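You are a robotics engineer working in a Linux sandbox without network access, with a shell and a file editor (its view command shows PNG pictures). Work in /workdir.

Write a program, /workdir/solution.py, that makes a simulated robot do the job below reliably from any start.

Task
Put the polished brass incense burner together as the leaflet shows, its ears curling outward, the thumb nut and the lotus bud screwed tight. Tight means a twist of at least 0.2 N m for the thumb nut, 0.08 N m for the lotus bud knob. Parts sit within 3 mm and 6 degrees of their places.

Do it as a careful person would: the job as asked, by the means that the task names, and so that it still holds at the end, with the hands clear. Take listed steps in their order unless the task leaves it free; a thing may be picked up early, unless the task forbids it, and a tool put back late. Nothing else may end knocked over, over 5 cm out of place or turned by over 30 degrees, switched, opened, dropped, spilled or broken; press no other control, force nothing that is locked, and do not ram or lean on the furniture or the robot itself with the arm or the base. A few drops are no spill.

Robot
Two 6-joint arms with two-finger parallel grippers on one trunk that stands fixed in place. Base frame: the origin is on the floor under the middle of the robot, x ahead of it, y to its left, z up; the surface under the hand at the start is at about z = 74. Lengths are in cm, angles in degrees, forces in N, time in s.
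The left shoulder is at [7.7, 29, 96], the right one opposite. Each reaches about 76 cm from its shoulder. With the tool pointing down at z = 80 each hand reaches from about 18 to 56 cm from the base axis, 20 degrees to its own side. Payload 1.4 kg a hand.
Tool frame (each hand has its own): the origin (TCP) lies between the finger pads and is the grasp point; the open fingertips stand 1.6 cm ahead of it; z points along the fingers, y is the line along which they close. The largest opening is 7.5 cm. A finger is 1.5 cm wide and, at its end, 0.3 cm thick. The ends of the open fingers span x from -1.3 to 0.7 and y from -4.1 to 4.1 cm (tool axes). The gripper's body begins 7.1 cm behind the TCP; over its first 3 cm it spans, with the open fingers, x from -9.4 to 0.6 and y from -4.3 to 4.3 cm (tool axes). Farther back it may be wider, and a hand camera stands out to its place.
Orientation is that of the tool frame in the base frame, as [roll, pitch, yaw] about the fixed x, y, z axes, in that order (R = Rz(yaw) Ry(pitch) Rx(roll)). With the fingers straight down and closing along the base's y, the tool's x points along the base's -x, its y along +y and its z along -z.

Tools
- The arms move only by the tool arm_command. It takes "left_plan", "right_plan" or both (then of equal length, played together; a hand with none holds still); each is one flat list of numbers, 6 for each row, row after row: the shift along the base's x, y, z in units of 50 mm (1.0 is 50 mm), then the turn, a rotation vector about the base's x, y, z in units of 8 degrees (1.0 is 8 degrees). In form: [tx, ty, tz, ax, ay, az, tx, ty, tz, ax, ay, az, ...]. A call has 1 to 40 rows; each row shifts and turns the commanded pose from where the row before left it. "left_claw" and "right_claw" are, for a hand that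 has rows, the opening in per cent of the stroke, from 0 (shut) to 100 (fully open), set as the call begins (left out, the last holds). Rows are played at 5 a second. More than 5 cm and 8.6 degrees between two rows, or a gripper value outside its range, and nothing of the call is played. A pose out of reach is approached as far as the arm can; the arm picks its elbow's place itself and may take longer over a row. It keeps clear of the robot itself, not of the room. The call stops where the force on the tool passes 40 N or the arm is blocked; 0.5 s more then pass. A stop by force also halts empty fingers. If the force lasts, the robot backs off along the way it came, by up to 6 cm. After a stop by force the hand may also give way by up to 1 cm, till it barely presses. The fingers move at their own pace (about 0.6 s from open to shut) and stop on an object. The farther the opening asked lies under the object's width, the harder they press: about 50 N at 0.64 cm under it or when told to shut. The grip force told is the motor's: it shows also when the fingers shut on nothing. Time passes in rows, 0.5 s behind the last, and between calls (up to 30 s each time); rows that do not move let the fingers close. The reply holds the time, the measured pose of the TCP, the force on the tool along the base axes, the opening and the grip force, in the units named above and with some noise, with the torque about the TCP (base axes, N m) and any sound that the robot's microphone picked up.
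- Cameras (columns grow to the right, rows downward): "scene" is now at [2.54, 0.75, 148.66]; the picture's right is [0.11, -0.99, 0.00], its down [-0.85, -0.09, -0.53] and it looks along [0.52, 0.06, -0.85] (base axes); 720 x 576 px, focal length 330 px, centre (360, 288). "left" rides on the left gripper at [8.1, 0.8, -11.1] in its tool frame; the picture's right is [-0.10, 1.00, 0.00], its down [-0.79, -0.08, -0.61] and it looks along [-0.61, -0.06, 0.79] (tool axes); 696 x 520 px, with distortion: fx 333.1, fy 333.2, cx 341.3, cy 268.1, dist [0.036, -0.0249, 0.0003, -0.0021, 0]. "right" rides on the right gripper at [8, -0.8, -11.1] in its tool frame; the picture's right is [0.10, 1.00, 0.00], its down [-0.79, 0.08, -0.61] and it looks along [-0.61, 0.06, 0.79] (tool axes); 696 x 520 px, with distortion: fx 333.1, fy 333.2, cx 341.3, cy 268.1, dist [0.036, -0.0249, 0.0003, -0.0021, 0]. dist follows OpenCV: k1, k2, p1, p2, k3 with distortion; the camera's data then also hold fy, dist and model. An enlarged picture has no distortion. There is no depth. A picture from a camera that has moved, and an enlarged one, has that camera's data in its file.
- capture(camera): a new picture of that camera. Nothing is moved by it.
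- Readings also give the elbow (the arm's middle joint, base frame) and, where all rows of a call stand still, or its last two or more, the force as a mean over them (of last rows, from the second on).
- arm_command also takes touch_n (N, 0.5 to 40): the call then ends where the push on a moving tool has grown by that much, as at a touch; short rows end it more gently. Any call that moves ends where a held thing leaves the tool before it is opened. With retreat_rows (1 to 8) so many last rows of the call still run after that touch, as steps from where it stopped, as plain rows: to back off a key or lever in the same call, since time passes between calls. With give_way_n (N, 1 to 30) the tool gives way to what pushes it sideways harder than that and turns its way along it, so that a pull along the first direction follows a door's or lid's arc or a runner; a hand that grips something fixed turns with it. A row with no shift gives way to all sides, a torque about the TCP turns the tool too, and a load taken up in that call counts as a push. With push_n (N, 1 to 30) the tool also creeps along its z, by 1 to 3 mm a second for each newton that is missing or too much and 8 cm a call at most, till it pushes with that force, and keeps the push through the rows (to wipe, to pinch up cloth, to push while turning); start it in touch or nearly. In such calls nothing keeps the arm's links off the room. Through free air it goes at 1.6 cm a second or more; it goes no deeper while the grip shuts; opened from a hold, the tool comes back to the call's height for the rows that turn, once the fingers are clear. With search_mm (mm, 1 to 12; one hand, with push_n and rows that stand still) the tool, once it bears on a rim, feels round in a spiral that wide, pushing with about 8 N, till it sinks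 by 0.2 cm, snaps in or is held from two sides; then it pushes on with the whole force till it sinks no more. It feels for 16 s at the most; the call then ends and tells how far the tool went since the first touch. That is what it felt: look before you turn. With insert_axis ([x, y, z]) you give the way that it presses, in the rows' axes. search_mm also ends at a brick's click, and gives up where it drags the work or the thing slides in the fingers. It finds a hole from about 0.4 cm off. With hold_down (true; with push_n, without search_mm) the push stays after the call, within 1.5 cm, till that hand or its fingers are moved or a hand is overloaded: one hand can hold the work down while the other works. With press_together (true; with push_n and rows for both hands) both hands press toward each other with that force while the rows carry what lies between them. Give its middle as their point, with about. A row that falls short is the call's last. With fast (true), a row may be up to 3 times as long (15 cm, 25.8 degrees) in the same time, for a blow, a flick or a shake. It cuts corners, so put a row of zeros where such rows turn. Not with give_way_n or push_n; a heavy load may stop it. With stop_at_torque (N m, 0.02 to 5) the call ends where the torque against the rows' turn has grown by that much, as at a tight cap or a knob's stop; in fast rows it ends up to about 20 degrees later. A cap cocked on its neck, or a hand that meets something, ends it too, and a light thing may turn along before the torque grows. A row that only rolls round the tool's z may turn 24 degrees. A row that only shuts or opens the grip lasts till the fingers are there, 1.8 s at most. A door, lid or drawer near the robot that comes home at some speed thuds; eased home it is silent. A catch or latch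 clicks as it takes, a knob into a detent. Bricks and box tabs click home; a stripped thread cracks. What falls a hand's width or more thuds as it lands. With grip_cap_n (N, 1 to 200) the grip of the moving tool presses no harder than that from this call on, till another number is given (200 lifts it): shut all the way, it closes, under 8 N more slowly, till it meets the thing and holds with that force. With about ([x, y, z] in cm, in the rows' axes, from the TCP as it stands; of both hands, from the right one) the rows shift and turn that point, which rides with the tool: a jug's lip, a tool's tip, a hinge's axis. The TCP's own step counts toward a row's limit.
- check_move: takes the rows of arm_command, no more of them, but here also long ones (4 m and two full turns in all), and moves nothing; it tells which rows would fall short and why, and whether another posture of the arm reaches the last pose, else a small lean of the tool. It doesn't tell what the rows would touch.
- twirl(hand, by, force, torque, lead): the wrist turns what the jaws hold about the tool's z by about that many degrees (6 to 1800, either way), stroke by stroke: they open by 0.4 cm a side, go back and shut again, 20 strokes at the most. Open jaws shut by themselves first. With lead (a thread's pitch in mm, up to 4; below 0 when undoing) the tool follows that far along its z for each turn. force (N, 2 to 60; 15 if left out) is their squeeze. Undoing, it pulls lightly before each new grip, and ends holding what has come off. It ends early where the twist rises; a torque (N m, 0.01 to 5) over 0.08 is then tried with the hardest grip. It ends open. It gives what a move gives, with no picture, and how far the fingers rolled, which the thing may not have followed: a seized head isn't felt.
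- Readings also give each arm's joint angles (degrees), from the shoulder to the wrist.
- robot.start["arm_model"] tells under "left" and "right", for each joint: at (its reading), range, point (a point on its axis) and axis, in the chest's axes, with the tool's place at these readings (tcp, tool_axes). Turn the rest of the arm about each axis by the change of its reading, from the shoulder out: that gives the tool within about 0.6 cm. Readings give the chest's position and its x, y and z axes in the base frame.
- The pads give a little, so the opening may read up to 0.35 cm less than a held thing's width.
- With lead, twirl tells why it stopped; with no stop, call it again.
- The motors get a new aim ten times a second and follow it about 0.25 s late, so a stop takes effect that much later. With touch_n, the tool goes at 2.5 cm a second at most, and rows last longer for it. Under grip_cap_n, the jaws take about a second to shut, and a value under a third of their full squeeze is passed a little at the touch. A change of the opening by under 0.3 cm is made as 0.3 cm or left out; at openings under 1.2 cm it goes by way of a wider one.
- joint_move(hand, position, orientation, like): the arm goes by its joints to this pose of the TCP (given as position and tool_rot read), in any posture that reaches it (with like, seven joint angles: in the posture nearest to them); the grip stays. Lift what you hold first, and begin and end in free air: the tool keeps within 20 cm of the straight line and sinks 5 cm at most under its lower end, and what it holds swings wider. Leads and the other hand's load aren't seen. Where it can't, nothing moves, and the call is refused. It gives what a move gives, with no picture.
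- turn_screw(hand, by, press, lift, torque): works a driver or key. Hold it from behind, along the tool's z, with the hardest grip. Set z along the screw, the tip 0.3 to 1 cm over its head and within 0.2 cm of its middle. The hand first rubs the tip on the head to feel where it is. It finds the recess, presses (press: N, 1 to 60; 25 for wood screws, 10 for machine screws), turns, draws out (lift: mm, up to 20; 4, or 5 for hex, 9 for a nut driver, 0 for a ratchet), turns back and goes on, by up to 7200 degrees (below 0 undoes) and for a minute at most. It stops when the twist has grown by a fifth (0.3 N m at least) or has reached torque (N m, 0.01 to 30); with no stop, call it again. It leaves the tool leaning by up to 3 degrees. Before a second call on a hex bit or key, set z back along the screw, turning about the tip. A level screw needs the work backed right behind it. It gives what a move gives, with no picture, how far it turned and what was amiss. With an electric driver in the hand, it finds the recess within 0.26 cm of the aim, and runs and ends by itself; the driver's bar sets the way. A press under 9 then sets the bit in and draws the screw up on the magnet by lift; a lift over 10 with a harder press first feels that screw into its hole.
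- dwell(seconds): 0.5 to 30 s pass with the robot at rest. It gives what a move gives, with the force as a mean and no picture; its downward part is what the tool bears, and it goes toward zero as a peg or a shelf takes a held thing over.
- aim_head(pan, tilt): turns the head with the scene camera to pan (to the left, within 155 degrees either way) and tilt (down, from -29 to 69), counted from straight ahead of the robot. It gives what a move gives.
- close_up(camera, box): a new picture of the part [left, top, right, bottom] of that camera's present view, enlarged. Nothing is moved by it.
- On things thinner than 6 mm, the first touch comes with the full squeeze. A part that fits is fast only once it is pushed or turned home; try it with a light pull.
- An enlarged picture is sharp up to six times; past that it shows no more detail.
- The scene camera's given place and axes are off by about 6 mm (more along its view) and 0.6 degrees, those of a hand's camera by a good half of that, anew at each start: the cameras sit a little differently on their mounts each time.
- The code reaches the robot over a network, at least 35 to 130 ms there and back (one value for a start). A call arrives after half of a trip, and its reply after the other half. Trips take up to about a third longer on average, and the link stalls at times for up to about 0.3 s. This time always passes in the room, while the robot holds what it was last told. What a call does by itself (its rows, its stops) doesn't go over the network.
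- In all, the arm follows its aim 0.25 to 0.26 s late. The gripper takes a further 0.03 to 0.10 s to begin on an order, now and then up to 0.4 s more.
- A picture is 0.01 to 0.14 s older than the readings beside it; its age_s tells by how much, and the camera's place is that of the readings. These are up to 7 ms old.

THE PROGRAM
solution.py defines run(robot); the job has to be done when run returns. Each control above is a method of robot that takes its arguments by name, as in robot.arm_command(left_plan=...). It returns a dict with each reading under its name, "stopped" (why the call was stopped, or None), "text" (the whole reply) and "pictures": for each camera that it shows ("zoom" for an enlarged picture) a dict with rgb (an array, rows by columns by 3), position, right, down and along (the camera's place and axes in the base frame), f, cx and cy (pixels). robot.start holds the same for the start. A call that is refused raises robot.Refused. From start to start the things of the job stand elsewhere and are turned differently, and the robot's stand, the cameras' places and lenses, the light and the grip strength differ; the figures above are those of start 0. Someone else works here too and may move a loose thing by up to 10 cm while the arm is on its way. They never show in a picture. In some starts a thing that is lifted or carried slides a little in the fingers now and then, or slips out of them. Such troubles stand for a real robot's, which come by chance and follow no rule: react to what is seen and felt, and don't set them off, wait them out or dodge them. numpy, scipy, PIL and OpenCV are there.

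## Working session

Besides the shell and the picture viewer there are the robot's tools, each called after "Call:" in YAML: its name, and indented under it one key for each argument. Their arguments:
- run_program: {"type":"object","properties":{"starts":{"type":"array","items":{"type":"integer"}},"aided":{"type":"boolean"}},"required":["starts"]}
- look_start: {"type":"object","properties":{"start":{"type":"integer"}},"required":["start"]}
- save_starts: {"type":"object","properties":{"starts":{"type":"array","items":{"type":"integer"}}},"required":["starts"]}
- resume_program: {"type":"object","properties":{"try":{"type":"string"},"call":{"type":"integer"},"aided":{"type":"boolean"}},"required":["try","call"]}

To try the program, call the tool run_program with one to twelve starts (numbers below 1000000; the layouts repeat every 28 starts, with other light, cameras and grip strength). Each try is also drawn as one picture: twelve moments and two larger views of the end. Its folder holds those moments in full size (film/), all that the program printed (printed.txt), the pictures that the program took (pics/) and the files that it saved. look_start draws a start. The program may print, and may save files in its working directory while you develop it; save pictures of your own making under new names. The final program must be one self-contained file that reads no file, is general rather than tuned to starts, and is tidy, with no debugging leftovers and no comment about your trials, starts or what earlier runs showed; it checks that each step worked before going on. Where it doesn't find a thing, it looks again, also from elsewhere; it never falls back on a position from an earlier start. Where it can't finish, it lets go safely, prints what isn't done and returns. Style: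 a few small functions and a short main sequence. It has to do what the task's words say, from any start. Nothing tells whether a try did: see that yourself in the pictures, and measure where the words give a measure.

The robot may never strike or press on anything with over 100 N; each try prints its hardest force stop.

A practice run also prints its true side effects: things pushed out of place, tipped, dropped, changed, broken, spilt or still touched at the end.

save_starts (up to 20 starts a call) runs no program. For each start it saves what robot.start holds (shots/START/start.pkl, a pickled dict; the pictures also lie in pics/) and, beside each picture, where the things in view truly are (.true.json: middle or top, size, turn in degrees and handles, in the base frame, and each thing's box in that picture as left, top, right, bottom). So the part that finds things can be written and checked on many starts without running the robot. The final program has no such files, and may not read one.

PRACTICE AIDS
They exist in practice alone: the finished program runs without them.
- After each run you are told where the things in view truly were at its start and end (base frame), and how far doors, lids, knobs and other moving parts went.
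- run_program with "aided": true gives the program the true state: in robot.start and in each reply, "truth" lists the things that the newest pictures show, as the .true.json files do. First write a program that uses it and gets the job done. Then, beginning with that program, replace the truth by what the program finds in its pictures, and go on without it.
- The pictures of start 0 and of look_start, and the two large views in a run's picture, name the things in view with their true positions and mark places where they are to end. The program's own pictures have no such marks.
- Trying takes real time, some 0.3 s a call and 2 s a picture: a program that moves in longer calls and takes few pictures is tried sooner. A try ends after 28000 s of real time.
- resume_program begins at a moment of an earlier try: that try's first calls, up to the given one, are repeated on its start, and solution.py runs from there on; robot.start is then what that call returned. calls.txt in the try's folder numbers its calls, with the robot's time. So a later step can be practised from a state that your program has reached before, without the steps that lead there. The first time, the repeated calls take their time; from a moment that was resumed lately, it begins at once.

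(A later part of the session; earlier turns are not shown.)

View /tmp/m1.jpg

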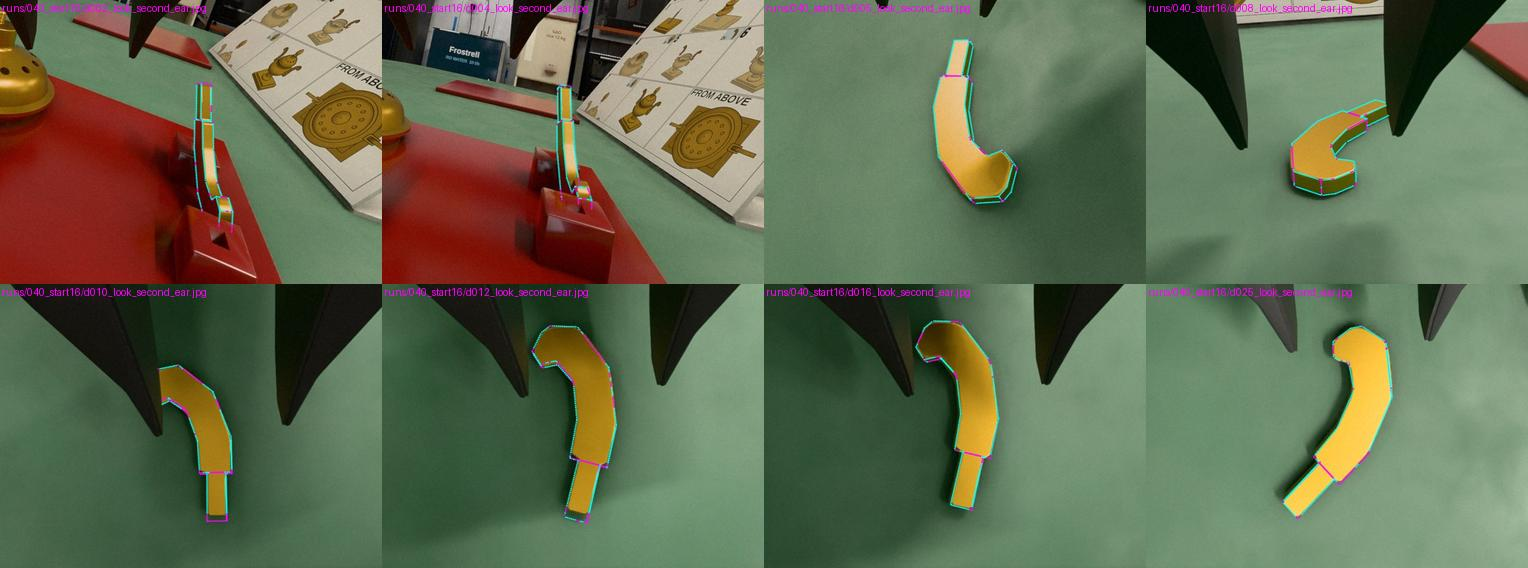

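```bash
cd /workdir && ls src tools runs | head -150 && wc -l src/*.py
```

```text
runs:
002_start0
003_start0
004_start13
005_start13
006_start13
007_start13
008_start13
009_start0
009_start1
009_start10
009_start11
009_start2
009_start3
009_start4
009_start5
009_start6
009_start7
009_start8
009_start9
010_start13
011_start13
012_start13
013_start13
014_start13
015_start13
016_start13
017_start13
018_start13
019_start13
020_start13
021_start13
022_start1
022_start13
022_start3
022_start6
023_start3
024_start0
024_start10
024_start2
024_start3
024_start5
024_start6
024_start7
025_start0
026_start0
027_start0
028_start0
028_start1
028_start4
028_start5
028_start6
028_start7
028_start8
028_start9
029_start0
030_start0
030_start11
030_start12
030_start2
030_start4
030_start5
030_start7
030_start9
031_start0
032_start0
033_start0
034_start0
035_start0
036_start0
037_start14
037_start15
037_start16
037_start17
037_start18
037_start19
037_start20
037_start21
038_start16
039_start16
040_start16

src:
a_geo.py
b_vis.py
c_parts.py
c_z_find.py
d_arm.py
d_b_sight.py
e_plan.py
f_job.py
g_run.py
x_dbg.py

tools:
build.py
cases.py
ck.py
dcall.py
dv.py
ed.py
exp1.py
exp2.py
exp3.py
exp4.py
exp5.py
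f3.py
f4.py
f5.py
f6.py
ins.py
main_dev.py
main_survey.py
mont.py
rep.py
shape.py
summ.sh
t16.py
t17.py
t18.py
t21.py
t21b.py
t7.py
t8.py
t9.py
tbrass.py
tear.py
tear2.py
tear3.py
tfind.py
tloc.py
tobs.py
tone.py
tplan.py
   59 src/a_geo.py
  227 src/b_vis.py
  164 src/c_parts.py
   92 src/c_z_find.py
  252 src/d_arm.py
   83 src/d_b_sight.py
  161 src/e_plan.py
  455 src/f_job.py
   46 src/g_run.py
   55 src/x_dbg.py
 1594 total
```

```bash
cd /workdir && cat src/a_geo.py src/b_vis.py src/c_parts.py src/c_z_find.py
```

```text
"""Puts the brass incense burner together with two soft arms and their cameras.

Every part is known by its shape. Its pose comes from matching the shape's edges to pictures, first of the head camera
and then of the hand cameras, which also tell where the hands truly are. Lengths are in cm, poses are 4 x 4 matrices.
"""
from collections import namedtuple
from itertools import chain, product

import cv2
import numpy as np
from scipy.spatial import cKDTree
from scipy.spatial.transform import Rotation as Rot

X, Y, Z = np.eye(3)
DOWN = np.diag([-1.0, 1.0, -1.0])


def pose(place=(0, 0, 0), rotation=np.eye(3)):
    T = np.eye(4)
    T[:3, :3], T[:3, 3] = rotation, place
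    return T


def turn(axis, degrees):
    return Rot.from_rotvec(unit(axis) * np.radians(degrees)).as_matrix()


def unit(v):
    return v / (np.linalg.norm(v, axis=-1, keepdims=True) + 1e-12)


def apply(T, points):
    return np.asarray(points, float) @ T[:3, :3].T + T[:3, 3]


def nudged(T, step):
    """T shifted by step[:3] and turned about its own origin by the rotation vector step[3:] (radians)."""
    return pose(T[:3, 3] + step[:3], Rot.from_rotvec(step[3:]).as_matrix() @ T[:3, :3])


def difference(A, B):
    """The step that takes pose A to pose B."""
    return np.r_[B[:3, 3] - A[:3, 3], Rot.from_matrix(B[:3, :3] @ A[:3, :3].T).as_rotvec()]


def about(point, rotation):
    return pose(point, rotation) @ pose(-point)


def raised(T, height):
    return pose(height * Z) @ T


def backed(T, distance):
    return T @ pose(-distance * Z)


inv = np.linalg.inv
norm = np.linalg.norm


# Shapes and pictures

def lathe(profile, n=48):
    a = np.arange(n) * 2 * np.pi / n
    return np.array([np.c_[r * np.cos(a), r * np.sin(a), np.full(n, z)] for r, z in profile])


def capped(rings):
    rings = np.array(rings, float)
    return np.array([rings[0] * 0 + rings[0].mean(0), *rings, rings[-1] * 0 + rings[-1].mean(0)])


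def box(x, y, z0, z1, at=0.0):
    return capped([[(at + i * x / 2, j * y / 2, z) for i, j in ((1, 1), (-1, 1), (-1, -1), (1, -1))] for z in (z0, z1)])


class Mesh:
    """A shape made of stacks of rings, with its edges and a cloud of points on its surface."""

    def __init__(self, *stacks):
        self.stacks, faces, edges = stacks, [], []
        for P in stacks:
            Q = np.roll(P, -1, 1)
            N = unit(np.cross(Q[1:] - P[:-1], P[1:] - Q[:-1]))
            faces += [np.stack(t, 2).reshape(-1, 3, 3) for t in ((P[:-1], Q[:-1], Q[1:]), (P[:-1], Q[1:], P[1:]))]
            edges += [np.stack(e, 2).reshape(-1, 4, 3) for e in
                      ((P[1:-1], Q[1:-1], N[:-1], N[1:]), (P[:-1], P[1:], np.roll(N, 1, 1), N))]
        self.faces, self.edges = np.concatenate(faces), np.concatenate(edges)
        self.sharp = (self.edges[:, 2] * self.edges[:, 3]).sum(1) < 0.8
        points = np.linspace(self.edges[:, 0], self.edges[:, 1], 12).reshape(-1, 3)
        self.cloud = points[np.unique(np.round(points / 0.8), axis=0, return_index=True)[1]]
        self.middle, extent = (points.min(0) + points.max(0)) / 2, np.ptp(points, axis=0)
        self.size, self.breadth = extent.max(), max(extent[:2].min(), 2.5)


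class Body:
    def __init__(self, mesh, T=None):
        self.mesh, self.T, self.mover = mesh, T, self

    def cloud(self):
        return apply(self.T, self.mesh.cloud)

    def middle(self):
        return apply(self.T, self.mesh.middle)


class Rider:
    """A shape that rides with the camera of a view: the fingers, or what they hold."""

    def __init__(self, view, mesh, T):
        self.mover, self.mesh, self.offset = view, mesh, inv(view.T) @ T

    @property
    def T(self):
        return self.mover.T @ self.offset


class View:
    """A picture without distortion and the pose T of its camera."""

    def __init__(self, picture):
        U, _, V = np.linalg.svd(np.array([picture[k] for k in ("right", "down", "along")], float).T)
        self.read = self.T = pose(picture["position"], U @ V)
        self.f, self.centre = picture["f"], np.array([picture["cx"], picture["cy"]]) - 0.5
        self.rgb = np.asarray(picture["rgb"]).astype(np.float32)
        self.size = np.array(self.rgb.shape[1::-1])
        r, g, b = cv2.split(cv2.GaussianBlur(self.rgb, (0, 0), 1.0) + 14)
        self.features = np.dstack([np.sqrt(r + g + b) / 12, 1.3 * (g - b) / (g + b), 1.3 * (r - g) / (r + g)])
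        self.maps = {}

    def pixels(self, points):
        return self.centre + self.f * ((points - self.T[:3, 3]) @ self.T[:3, :2]) / self.depth(points)[..., None]

    def depth(self, points):
        return np.maximum((points - self.T[:3, 3]) @ self.T[:3, 2], 0.5)

    def at_height(self, pixels, z):
        rays = (pixels - self.centre) / self.f @ self.T[:3, :2].T + self.T[:3, 2]
        return self.T[:3, 3] + rays * (z - self.T[2, 3]) / np.minimum(rays[..., 2:], -0.01)

    def normals(self, points, directions):
        d = unit(self.pixels(points + 0.01 * directions) - self.pixels(points))
        return np.c_[-d[:, 1], d[:, 0]]

    def unhidden(self, points, faces):
        """Which points lie in the picture and behind none of the triangles."""
        uv, t, z = self.pixels(points), self.pixels(faces), self.depth(faces)
        seen = ((uv > 4) & (uv < self.size - 5)).all(1)
        e1, e2 = t[:, 1] - t[:, 0], t[:, 2] - t[:, 0]
        area = e1[:, 0] * e2[:, 1] - e1[:, 1] * e2[:, 0]
        front = (area < -1e-3) & (z.min(1) > 1)
        t, z, e1, e2, area = t[front], z[front], e1[front], e2[front], area[front]
        low, high, u, v = t.min(1), t.max(1), uv[:, :1], uv[:, 1:]
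        i, j = np.nonzero((u >= low[:, 0]) & (u <= high[:, 0]) & (v >= low[:, 1]) & (v <= high[:, 1]))
        d = uv[i] - t[j, 0]
        a = (d[:, 0] * e2[j, 1] - d[:, 1] * e2[j, 0]) / area[j]
        b = (e1[j, 0] * d[:, 1] - e1[j, 1] * d[:, 0]) / area[j]
        nearness = (1 - a - b) / z[j, 0] + a / z[j, 1] + b / z[j, 2]
        seen[i[(a > -1e-3) & (b > -1e-3) & (a + b < 1.001) & (nearness * (self.depth(points)[i] - 0.15) > 1)]] = False
        return seen

    def edge_maps(self, shrink):
        """Edge strength in eight directions, in the picture shrunk by that factor."""
        if shrink not in self.maps:
            small = cv2.resize(self.features, None, fx=1 / shrink, fy=1 / shrink, interpolation=cv2.INTER_AREA)
            gy, gx = np.gradient(small, axis=(0, 1))
            s = [norm(gx * np.cos(a) + gy * np.sin(a), axis=2) for a in np.arange(8) * np.pi / 8]
            s = np.array([cv2.GaussianBlur((e / (e + 0.05)).astype(np.float32), (0, 0), 0.7) for e in s])
            self.maps[shrink] = np.pad(s - 0.7 * np.roll(s, 4, 0), ((0, 0), (64, 64), (64, 64)))
        return self.maps[shrink]


def visible(view, body, others, count=600):
    """Points along those edges of the body that the view should show, and their directions, in the body's frame."""
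    a, b, n1, n2 = body.mesh.edges.transpose(1, 0, 2)
    ray = apply(inv(body.T), view.T[:3, 3]) - a
    front1, front2 = (ray * n1).sum(1) > 0, (ray * n2).sum(1) > 0
    drawn = (front1 != front2) | (body.mesh.sharp & front1)
    a, b = a[drawn], b[drawn]
    length = norm(view.pixels(apply(body.T, a)) - view.pixels(apply(body.T, b)), axis=1)
    total = np.cumsum(length)
    at = np.arange(1, total[-1], max(3.0, total[-1] / count))
    i = np.searchsorted(total, at)
    points = b[i] + (a - b)[i] * ((total[i] - at) / length[i])[:, None]
    faces = np.concatenate([apply(o.T, o.mesh.faces) for o in {body, *others}])
    seen = view.unhidden(apply(body.T, points), faces)
    return points[seen], unit(b - a)[i][seen]


def nearest_edges(view, body, points, directions, reach):
    """For each point: its pixel, its normal, and the offset and strength of the likeliest edge within reach pixels."""
    world = apply(body.T, points)
    uv, n = view.pixels(world), view.normals(world, directions @ body.T[:3, :3].T)
    t = np.arange(-int(reach) - 3, int(reach) + 4)
    line, along = uv[:, None] + t[:, None] * n[:, None], 1.5 * n[:, None, ::-1] * [1, -1]
    f = sum(cv2.remap(view.features, np.float32(line + k * along), None, cv2.INTER_LINEAR, borderMode=cv2.BORDER_REPLICATE)
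            for k in (-1, 0, 1)) / 3
    s = norm(f[:, 2:] - f[:, :-2], axis=2)
    s, t = s / (s + 0.08), t[2:-2]
    a, b, c = s[:, :-2], s[:, 1:-1], s[:, 2:]
    merit = b * ((b >= a) & (b > c)) * np.exp(-(t / reach) ** 2)
    i, k = np.arange(len(s)), merit.argmax(1)
    a, b, c = a[i, k], b[i, k], c[i, k]
    offset = t[k] + np.clip(0.5 * (c - a) / (2 * b - a - c + 1e-9), -0.5, 0.5)
    return uv, n, offset, np.where(merit[i, k] > 0, np.clip((b - 0.15) / 0.45, 0, 1), 0)


def doubt(across, up, tilt, yaw):
    return np.r_[across, across, up, np.radians([tilt, tilt, yaw])]


class Match:
    """From how many edge points the pictures (rows) show of the bodies (columns), and how many they should."""

    def __init__(self, shown, expected):
        self.share, self.support = shown.sum() / (expected.sum() + 3), (shown - 0.4 * expected).sum()
        self.of_views, self.of_bodies = (shown.sum(axis) / (expected.sum(axis) + 3) for axis in (1, 0))


def fit(views, bodies, loose, others=(), reaches=(16, 8, 4, 2.5)):
    """Moves the loose bodies and views, given as {thing: doubt}, till the bodies' edges match the pictures."""
    index = {thing: slice(6 * i, 6 * i + 6) for i, thing in enumerate(loose)}
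    first = [thing.T for thing in loose]
    prior = np.concatenate(list(loose.values())) ** -2.0
    for reach in reaches:
        pairs = [(i, j, view, body, *visible(view, body, [*bodies, *others])) for i, view in enumerate(views)
                 for j, body in enumerate(bodies) if {view, body.mover} & index.keys() and body.mover is not view]
        for _ in range(4):
            H, g = np.diag(prior), prior * np.concatenate([difference(thing.T, T) for thing, T in zip(loose, first)])
            counts = np.zeros((2, len(views), len(bodies)))
            for i, j, view, body, points, directions in (pair for pair in pairs if len(pair[-1]) > 3):
                uv, n, offset, strength = nearest_edges(view, body, points, directions, reach)
                world = apply(body.T, points)
                G = np.c_[view.f * n, -((uv - view.centre) * n).sum(1)] @ view.T[:3, :3].T / view.depth(world)[:, None]
                J = np.zeros((len(world), len(g)))
                for thing, sign in ((body.mover, 1), (view, -1)):
                    if thing in index:
                        J[:, index[thing]] = sign * np.c_[G, np.cross(world - thing.T[:3, 3], G)]
                weight = strength / (reach ** 2 + (2.5 * offset) ** 2)
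                H, g = H + J.T @ (J * weight[:, None]), g + J.T @ (weight * offset)
                counts[:, i, j] = strength[np.abs(offset) < 1.5].sum(), len(points)
            step = np.linalg.solve(H, g)
            for thing in loose:
                thing.T = nudged(thing.T, step[index[thing]])
    return Match(*counts)


def best_fit(views, bodies, thing, guesses, leeway, others, reaches):
    """Fits one of the views or bodies where it is, then from one guess after the other till one matches clearly. Keeps the best."""
    first, tries = thing.T, []
    for thing.T in chain([first, first], guesses):
        tries.append((fit(views, bodies, {thing: leeway}, others, reaches if tries else reaches[-2:]), thing.T))
        if tries[-1][0].share > 0.7:
            break
    match, thing.T = max(tries, key=lambda t: t[0].support + 25 * (t is tries[0]))
    dbg('   guesses', np.round([t[0].share for t in tries], 2), np.round([t[0].support for t in tries]), level=2)  # dbg
    return match


def outline(view, bodies, others):
    """Points along the bodies' edges that the view should show, and their directions."""
    edges = [(body.T, *visible(view, body, [*bodies, *others], 200)) for body in bodies]
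    return np.concatenate([np.stack([apply(T, points), directions @ T[:3, :3].T]) for T, points, directions in edges], axis=1)


def best_shift(view, body, edges, radius):
    """How well edges near the body match at best when they are shifted across the view by up to radius cm, and that shift."""
    scale = view.f / view.depth(body.middle())
    shrink = max(1, round(scale * radius / 40 + 0.5), round(scale * body.mesh.size / 130))
    if edges.shape[1] < 10:
        return 0.0, np.zeros(3)
    n, pixels = view.normals(*edges), np.clip(view.pixels(edges[0]), 0, view.size - shrink - 1)
    bins = np.round(np.arctan2(n[:, 1], n[:, 0]) * 8 / np.pi).astype(int) % 8
    maps, r = view.edge_maps(shrink), int(scale * radius / shrink) + 1
    corners = ((pixels + 0.5) / shrink).astype(int) + 64 - r
    score = sum(maps[b, v:v + 2 * r + 1, u:u + 2 * r + 1] for b, (u, v) in zip(bins, corners)) / (len(bins) + 10)
    v, u = np.unravel_index(score.argmax(), score.shape)
    return float(score.max()), view.T[:3, :2] @ [u - r, v - r] * shrink / scale


def likeliest(view, body, poses, others, radius):
    """The poses, each shifted to where the body's edges match best, the likeliest first."""
    bodies = [Body(body.mesh, T) for T in poses]
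    matches = [(*best_shift(view, body, outline(view, [body], others), radius), body.T) for body in bodies]
    return [pose(shift) @ T for _, shift, T in sorted(matches, key=lambda match: -match[0])]


# The parts. Each one's frame has its origin in the middle of its foot and z upward, as it sits in the burner.

TABLE = 74.0
PAD = 0.7  # how far ahead of the TCP the fingers hold
LIGHT = 4  # N, the push that lets a thread take


def mouth(x, y, z, at=0.0):
    return box(x, y, z, z + 0.005, at)[1:]


def stud(r, z0, z1):
    return lathe([(0, z0), (r, z0), (r, z1 - 0.1), (r - 0.08, z1), (0, z1)], 16)


def turned(profile):
    return lathe([(0, profile[0][1]), *profile, (0, profile[-1][1])])


def spun(T, angles):
    """T turned about its own z by each of the angles."""
    return [T @ pose(rotation=turn(Z, angle)) for angle in angles]


def grasps(pads, leans):
    """Tool poses that close along the y of one of the pads' frames, leaning from its z by each of the angles."""
    return [T @ pose(rotation=turn(Y, angle) @ DOWN) @ pose(-PAD * Z) for T in pads for angle in leans]


def swings(takes, grasps):
    """Whether the part has to swing round between the fingers to get from the take to the grasp."""
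    x, y, _ = np.moveaxis(norm((takes - grasps)[..., :3, :3], axis=-2), -1, 0)
    return (x > 0.01) & (y < 0.01)


def within(degrees, of=0):
    return range(of - degrees, of + degrees + 1, 5)


def resting(mesh, rotation, yaws):
    """Poses in which the shape, turned so, rests on z = 0 with its middle over the origin."""
    points = mesh.faces.reshape(-1, 3) @ rotation.T
    T = pose(-np.r_[(rotation @ mesh.middle)[:2], points[:, 2].min()], rotation)
    return [pose(rotation=turn(Z, yaw)) @ T for yaw in yaws]


class Part(Body):
    """weight: N. width: across the grip. holds: grasps for its seat, and carries: others; each is the tool's pose, or a pair
    of that as the fingers close and as they then hold. symmetry: the turns about its z that leave it alike. rests: the ways
    it stands or lies, as (shape, rotation, yaws), and props: other ways it may be found. lays: the rotations it can be set
    down in. seat: its pose on its base, and entry: how far above that it meets the base. twist (N m) and press (N): what
    screws it tight."""

    def __init__(self, name, shape, weight, width, holds, symmetry, rests, lays, base=None, seat=None, entry=0, twist=0, press=0,
                 carries=(), props=()):
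        super().__init__(shape)
        self.name, self.shape, self.weight, self.width = name, shape, weight, width
        self.takes, self.grasps = np.stack([np.broadcast_to(hold, (2, 4, 4)) for hold in (*holds, *carries)], axis=1)
        self.thinnest, self.for_seat = min(width, np.ptp(shape.cloud[:, 1])), len(holds)
        self.symmetry, self.rests, self.props, self.lays = symmetry, rests, props, lays
        self.base, self.seat, self.entry, self.twist, self.press = base, seat, entry, twist, press


ROUND, HALF, BOTH, ANY = range(0, 360, 15), range(0, 180, 15), (0, 180), (0,)
UP, LEANING, LYING, SLUMPED, OVER, HANGING = (turn(Y, angle) for angle in (0, 8, 87, 98.5, 180, -49))
FINGER = np.array([[(x1, y1, z), (x0, y1, z), (x0, y0, z), (x1, y0, z)] for z, x0, x1, y0, y1 in (
    (-5.7, -9.0, 0.52, 0.37, 2.6), (-3.27, -4.82, 0.55, 0.2, 1.6), (-1.57, -3.12, 0.62, 0.06, 0.78),
    (-0.07, -1.91, 0.56, 0, 0.5), (1.45, -0.58, 0.54, 0, 0.27))])
HOLDER = apply(pose(rotation=turn(Y, -3)), box(2.54, 2.32, 0, 1.8))


def fingers(gap):
    finger = FINGER + gap / 2 * Y
    return [capped(finger), capped(finger[:, ::-1] * [1, -1, 1])]


def make_plinth():
    """Held by its post."""
    shape = Mesh(box(13.95, 9.87, 0, 1.3), box(11.48, 7.61, 1.3, 2.02), box(1.18, 0.62, 2.02, 8.05), stud(0.29, 8.05, 10.04))
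    return Part("plinth", shape, 14, 0.9, grasps(spun(pose(5.5 * Z), range(0, 360, 90)), within(40)), ANY, [(shape, UP, HALF)], [])


def make_stem(plinth):
    """Held by its upper flange."""
    shape = Mesh(turned([(2.69, 0), (2.69, 0.4), (1.48, 0.97), (1.32, 1.5), (1.735, 1.5), (1.735, 2.67), (1.3, 2.67), (1.56, 3.23),
                         (2.09, 3.69), (2.1, 4)]), mouth(1.27, 0.77, 4))
    rests = [(shape, UP, HALF), (shape, SLUMPED, ROUND), (shape, OVER, ANY)]
    return Part("stem", shape, 3.6, 4.2, grasps(spun(pose(3.75 * Z), range(0, 360, 30)), within(135)), BOTH, rests, [UP, SLUMPED],
                plinth, pose(2.07 * Z), 7.97)


def make_bowl(plinth):
    """Held by its rim. Far away, the fingers may meet the rim askew, and the bowl rights itself in them."""
    profile = [(2.2, 0), (3.58, 0.5), (4.59, 1.08), (5.21, 1.75), (5.73, 2.35), (5.9, 2.95), (5.86, 3.55), (5.57, 4.15), (4.96, 4.73),
               (4.64, 5.12), (4.75, 6.6), (4.37, 6.6), (4.45, 5.18), (5.2, 4.1), (5.45, 3.1), (5, 2), (3.9, 1.2), (1.33, 0.9), (1.33, 2.48)]
    shape = Mesh(turned(profile), mouth(1.2, 0.72, 2.48), *[box(1.8, 1.17, 2.57, 4.75, x) for x in (-6.5, 6.5)],
                 *[mouth(1.08, 0.62, 4.75, x) for x in (-6.7, 6.7)])
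    rim = [[T for around in spun(pose(), HALF) for T in spun(around @ pose([0, 4.5, 6.3], turn(X, -skew)), BOTH)] for skew in (0, 18, 33)]
    holds = [pair for askew in rim for pair in zip(grasps(askew, within(50)), grasps(rim[0], within(50)))]
    return Part("bowl", shape, 9, 0.5, holds, BOTH, [(shape, UP, HALF)], [UP], plinth, pose(6.05 * Z), 4.0,
                props=[(shape, turn(turn(Z, way) @ X, 18), HALF) for way in range(0, 360, 60)])


def make_nut(bowl):
    """Held by its knurled head."""
    shape = Mesh(turned([(0.78, 0), (0.78, 1.46), (1.36, 1.46), (1.345, 2.86), (0.8, 2.94)]))
    holds = grasps(spun(pose(2.5 * Z), BOTH), within(120)) + grasps(spun(pose(1.8 * Z), BOTH), within(55, 180))
    rests = [(shape, UP, ANY), (shape, LYING, ROUND), (shape, OVER, ANY)]
    return Part("thumb nut", shape, 1, 2.8, holds, ROUND, rests, [LEANING, LYING, turn(Y, 112)],
                bowl, pose(2.45 * Z), 1.45, 0.26, LIGHT)


def by_tips(pads, lean, swing=0):
    """Tool poses that take a flat thing at the pads with the fingertips on the table, from either side, each with the pose
    that it has once the thing has swung by that much toward the tool's axis."""
    slope = np.tan(np.radians(lean))
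    return [(take, about(T[:3, 3], turn(T[:3, 1], -side * swing)) @ take) for T in spun(pads, (90, 270)) for side in (-1, 1)
            for take in [backed(*grasps([backed(T, 0.55 * slope)], [side * (90 - lean)]), 0.5 + 0.5 * abs(slope))]]


def make_ear(name, bowl):
    """Held at its curl, by the back and the underside, which are parallel. Taken so where it lies flat, it has to be swung
    round between the fingers. The other holds only take it to where it lies handier."""
    outline = [((-0.72, 2.0), (0.69, 2.0)), ((-0.72, 3.56), (0.79, 3.42)), ((0.07, 5.71), (1.32, 4.88)),
               ((1.72, 7.1), (2.19, 5.49)), ((2.83, 6.89), (2.77, 5.21)), ((3.1, 6.52), (3.24, 5.65))]
    stacks = [capped([[(a, 0.28, b), (c, 0.28, d), (c, -0.28, d), (a, -0.28, b)] for (c, d), (a, b) in outline]),
              box(0.82, 0.56, 0, 2.0, -0.04)]
    shape, flat, on_edge = Mesh(*stacks), [turn(X, 90), turn(X, -90)], [turn(Y, -110), turn(Y, 63)]
    pinches = curl, *_ = [pose([x, 0, z], turn(Y, run)) for x, z, run in ((2.2, 6.15, 49), (1.96, 6.3, 76), (0.25, 4.1, 18), (0, 1.1, 0))]
    holds = grasps(spun(curl, (90, 270)), within(45))
    holds += [pair for lean in (35, 40) for swing in (0, 30, 45, 60, 70) for pair in by_tips(curl, lean, swing)]
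    carries = [(take, grasp) for pads, roll, lean in product(pinches, range(0, 180, 30), range(-39, 40, 13))
               for (take, _), (grasp, _) in zip(*[by_tips(T, lean) for T in spun(pads, (roll, 90 * round(roll / 90)))])]
    rests = [(Mesh(*stacks, HOLDER), turn(Y, 3), ROUND), *[(shape, rotation, ROUND) for rotation in flat + on_edge]]
    props = [(shape, turn(Y, rise) @ turn(X, roll) @ on_edge[0], ROUND)
             for rise in (0, -15, 15, -30, -45, 30, -60) for roll in range(0, 360, 20)]
    return Part(name, shape, 0.5, 2.1, holds, ANY, rests, flat + [turn(X, 25) @ rotation for rotation in on_edge],
                bowl, pose([6.72, 0, 2.97]), 1.8, carries=carries, props=props)


def make_lid(bowl):
    """Held by its boss."""
    shape = Mesh(turned([(4.26, 0), (4.26, 0.7), (4.87, 0.7), (4.88, 0.96), (4.36, 1.11), (4.19, 1.7), (4.03, 2.1), (3.78, 2.4),
                         (3.22, 2.7), (2.38, 3.0), (1.62, 3.3), (1.3, 3.44), (1.27, 4.78)]), stud(0.25, 4.78, 5.67))
    return Part("lid", shape, 3.3, 2.6, grasps([pose(4.45 * Z)], within(45)), ROUND, [(shape, UP, ANY)], [UP], bowl, pose(5.9 * Z), 0.7)


def make_bud(lid):
    """Held by its belly, and pressed hard while it is tightened, or the lid would turn along."""
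    shape = Mesh(turned([(1.09, 0), (1.09, 0.3), (0.73, 0.68), (1.18, 1.22), (1.32, 1.5), (1.35, 2), (1.33, 2.41), (1.17, 2.69),
                         (0.91, 3.1), (0.63, 3.48), (0.02, 4.01)]))
    rests = [(shape, UP, ANY), (shape, LYING, ROUND)]
    return Part("lotus bud", shape, 1.1, 2.7, grasps(spun(pose(2.05 * Z), BOTH), within(135)), ROUND, rests, [LEANING, LYING],
                lid, pose(4.78 * Z), 0.9, 0.12, 14, props=[(shape, turn(Y, 122), ROUND)])


def burner():
    """The parts, in the order of the leaflet."""
    plinth = make_plinth()
    bowl = make_bowl(plinth)
    lid = make_lid(bowl)
    return [plinth, make_stem(plinth), bowl, make_nut(bowl), make_ear("first ear", bowl), make_ear("second ear", bowl), lid, make_bud(lid)]


# Finding the parts on the table

def brass(view):
    """1 where the picture shows brass over the table."""
    hue, saturation, value = cv2.split(cv2.cvtColor(cv2.GaussianBlur(view.rgb, (0, 0), 1.0), cv2.COLOR_RGB2HSV))
    x, y, _ = view.at_height(np.indices(view.size).T, TABLE).transpose(2, 0, 1)
    golden = (hue > 26) & (hue < 68) & (saturation > np.where(value > 235, 0.15, 0.35)) & (value > 45)
    return np.float32(golden & (x > 16) & (x < 74) & (y > -60) & (y < 65))


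def silhouette(view, body, margin=0.0):
    mask = np.zeros(view.size[::-1], np.uint8)
    for face in np.int32(view.pixels(apply(body.T, body.mesh.faces)) + 0.5):
        cv2.fillConvexPoly(mask, face, 1)
    width = 2 * round(margin * view.f / view.depth(body.middle())) + 1
    return cv2.dilate(mask, np.ones((width, width), np.uint8)) > 0


def is_brass(view, mask, body):
    """Whether the body shows some brass, which an ear that mirrors the red board does along its edge alone."""
    return mask[silhouette(view, body)].sum() * (view.depth(body.middle()) / view.f) ** 2 > 0.6


def brass_spots(view, mask, size):
    """The pixels round which the mask looks most like a lone patch of that size."""
    width = size * view.f / view.depth(view.at_height(view.size / 2, TABLE))
    near, around = (cv2.GaussianBlur(mask, (0, 0), k * width) for k in (0.3, 0.6))
    merit, spots = np.where(near > 0.1, 2 + near - (1.6 if size < 4 else 0.6) * around, 0).astype(np.float32), []
    while merit.max() > 0 and len(spots) < 2 + 25 / size:
        spots.append(cv2.minMaxLoc(merit)[3])
        cv2.circle(merit, spots[-1], int(max(0.6 * width, 40)), 0, -1)
    return np.array(spots).reshape(-1, 2)


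def match(view, mask, mesh, T):
    """Fits the shape, starting from T and resting on the table. Gives a score and its pose."""
    body = Body(mesh, T)
    for reaches in ((8, 5), (4, 3, 2)):
        middle = body.middle()
        height = middle[2] - body.cloud()[:, 2].min() + TABLE + 0.4
        body.T = pose(view.at_height(view.pixels(middle), height) - middle) @ body.T
        shown = fit([view], [body], {body: doubt(1, 0.3, 4 if mesh.size > 9 else 8, 20)}, (), reaches).share
    beyond = mask[silhouette(view, body, 0.8) & ~silhouette(view, body, 0.2)].sum() / (mask[silhouette(view, body)].sum() + 1)
    return (shown - min(beyond, 1) / 2) * is_brass(view, mask, body), body.T


def find(view, mask, last, rests, props=()):
    """The shape and pose that best match a brass patch, of the last known ones and of the ways a thing may rest or,
    less likely, be propped. The pose is None if none does."""
    spots = [spot for spot in brass_spots(view, mask, rests[0][0].breadth) if view.at_height(spot, TABLE + 3)[0] < 68]
    matches = [(0.5, rests[0][0], None)]
    if last.T is not None:
        score, T = match(view, mask, last.mesh, last.T)
        matches.append((score + 0.05, last.mesh, T))
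    for count, (mesh, rotation, yaws) in enumerate([*rests, *props]):
        if max(m[0] for m in matches) > 0.75 and (mesh.size > 5 or len(matches) == 2):
            break
        lying = resting(mesh, rotation, yaws)
        height = apply(lying[0], mesh.middle)[2]
        poses = [pose(view.at_height(spot, TABLE + 0.4 + height) - height * Z) @ T for spot in spots for T in lying]
        for T in likeliest(view, Body(mesh), poses, (), 1.5 + 0.3 * mesh.size)[:4]:
            score, T = match(view, mask, mesh, T)
            matches.append((score - 0.06 * (count >= len(rests)), mesh, T))
    _, mesh, T = max(matches, key=lambda m: m[0])
    dbg('find', np.round(sorted([m[0] for m in matches])[::-1][:3], 2), level=2)  # dbg
    if T is not None:
        mask[silhouette(view, Body(mesh, T), 0.4)] = 0
    return mesh, T


def head_view(robot):
    """The table in four enlarged pictures of the head camera, joined into one."""
    robot.aim_head(pan=0, tilt=58)
    whole = View(robot.capture(camera="scene")["pictures"]["scene"])
    (left, top), (right, _), (_, bottom) = whole.pixels(np.array([(80, 72, TABLE), (45, -50, TABLE), (17, 0, TABLE)])).astype(int).tolist()
    width = (right - left) // 10 * 5
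    height = width * 4 // 5
    tiles = [[robot.close_up(camera="scene", box=[u, v, u + width, v + height])["pictures"]["zoom"] for u in (left, left + width)]
             for v in (top, top + height)]
    rgb = np.vstack([np.hstack([tile["rgb"] for tile in row]) for row in tiles])
    return View({**tiles[0][0], "rgb": rgb[:len(rgb) * (bottom - top) // (2 * height)]})


def bare_spots(view):
    """Places where the view shows the bare green table."""
    hue, saturation, _ = cv2.split(cv2.cvtColor(view.rgb, cv2.COLOR_RGB2HSV))
    bare = cv2.erode(np.uint8((hue > 75) & (hue < 200) & (saturation > 0.1)), np.ones((9, 9), np.uint8))
    ring = 3 * np.array([turn(Z, angle) @ X for angle in ROUND] + [0 * X])
    return [p for p in np.mgrid[26:48:5, -50:51:5, TABLE:TABLE + 1].reshape(3, -1).T
            if bare[tuple(np.clip(view.pixels(p + ring), 0, view.size - 1).astype(int).T[::-1])].all()]
```

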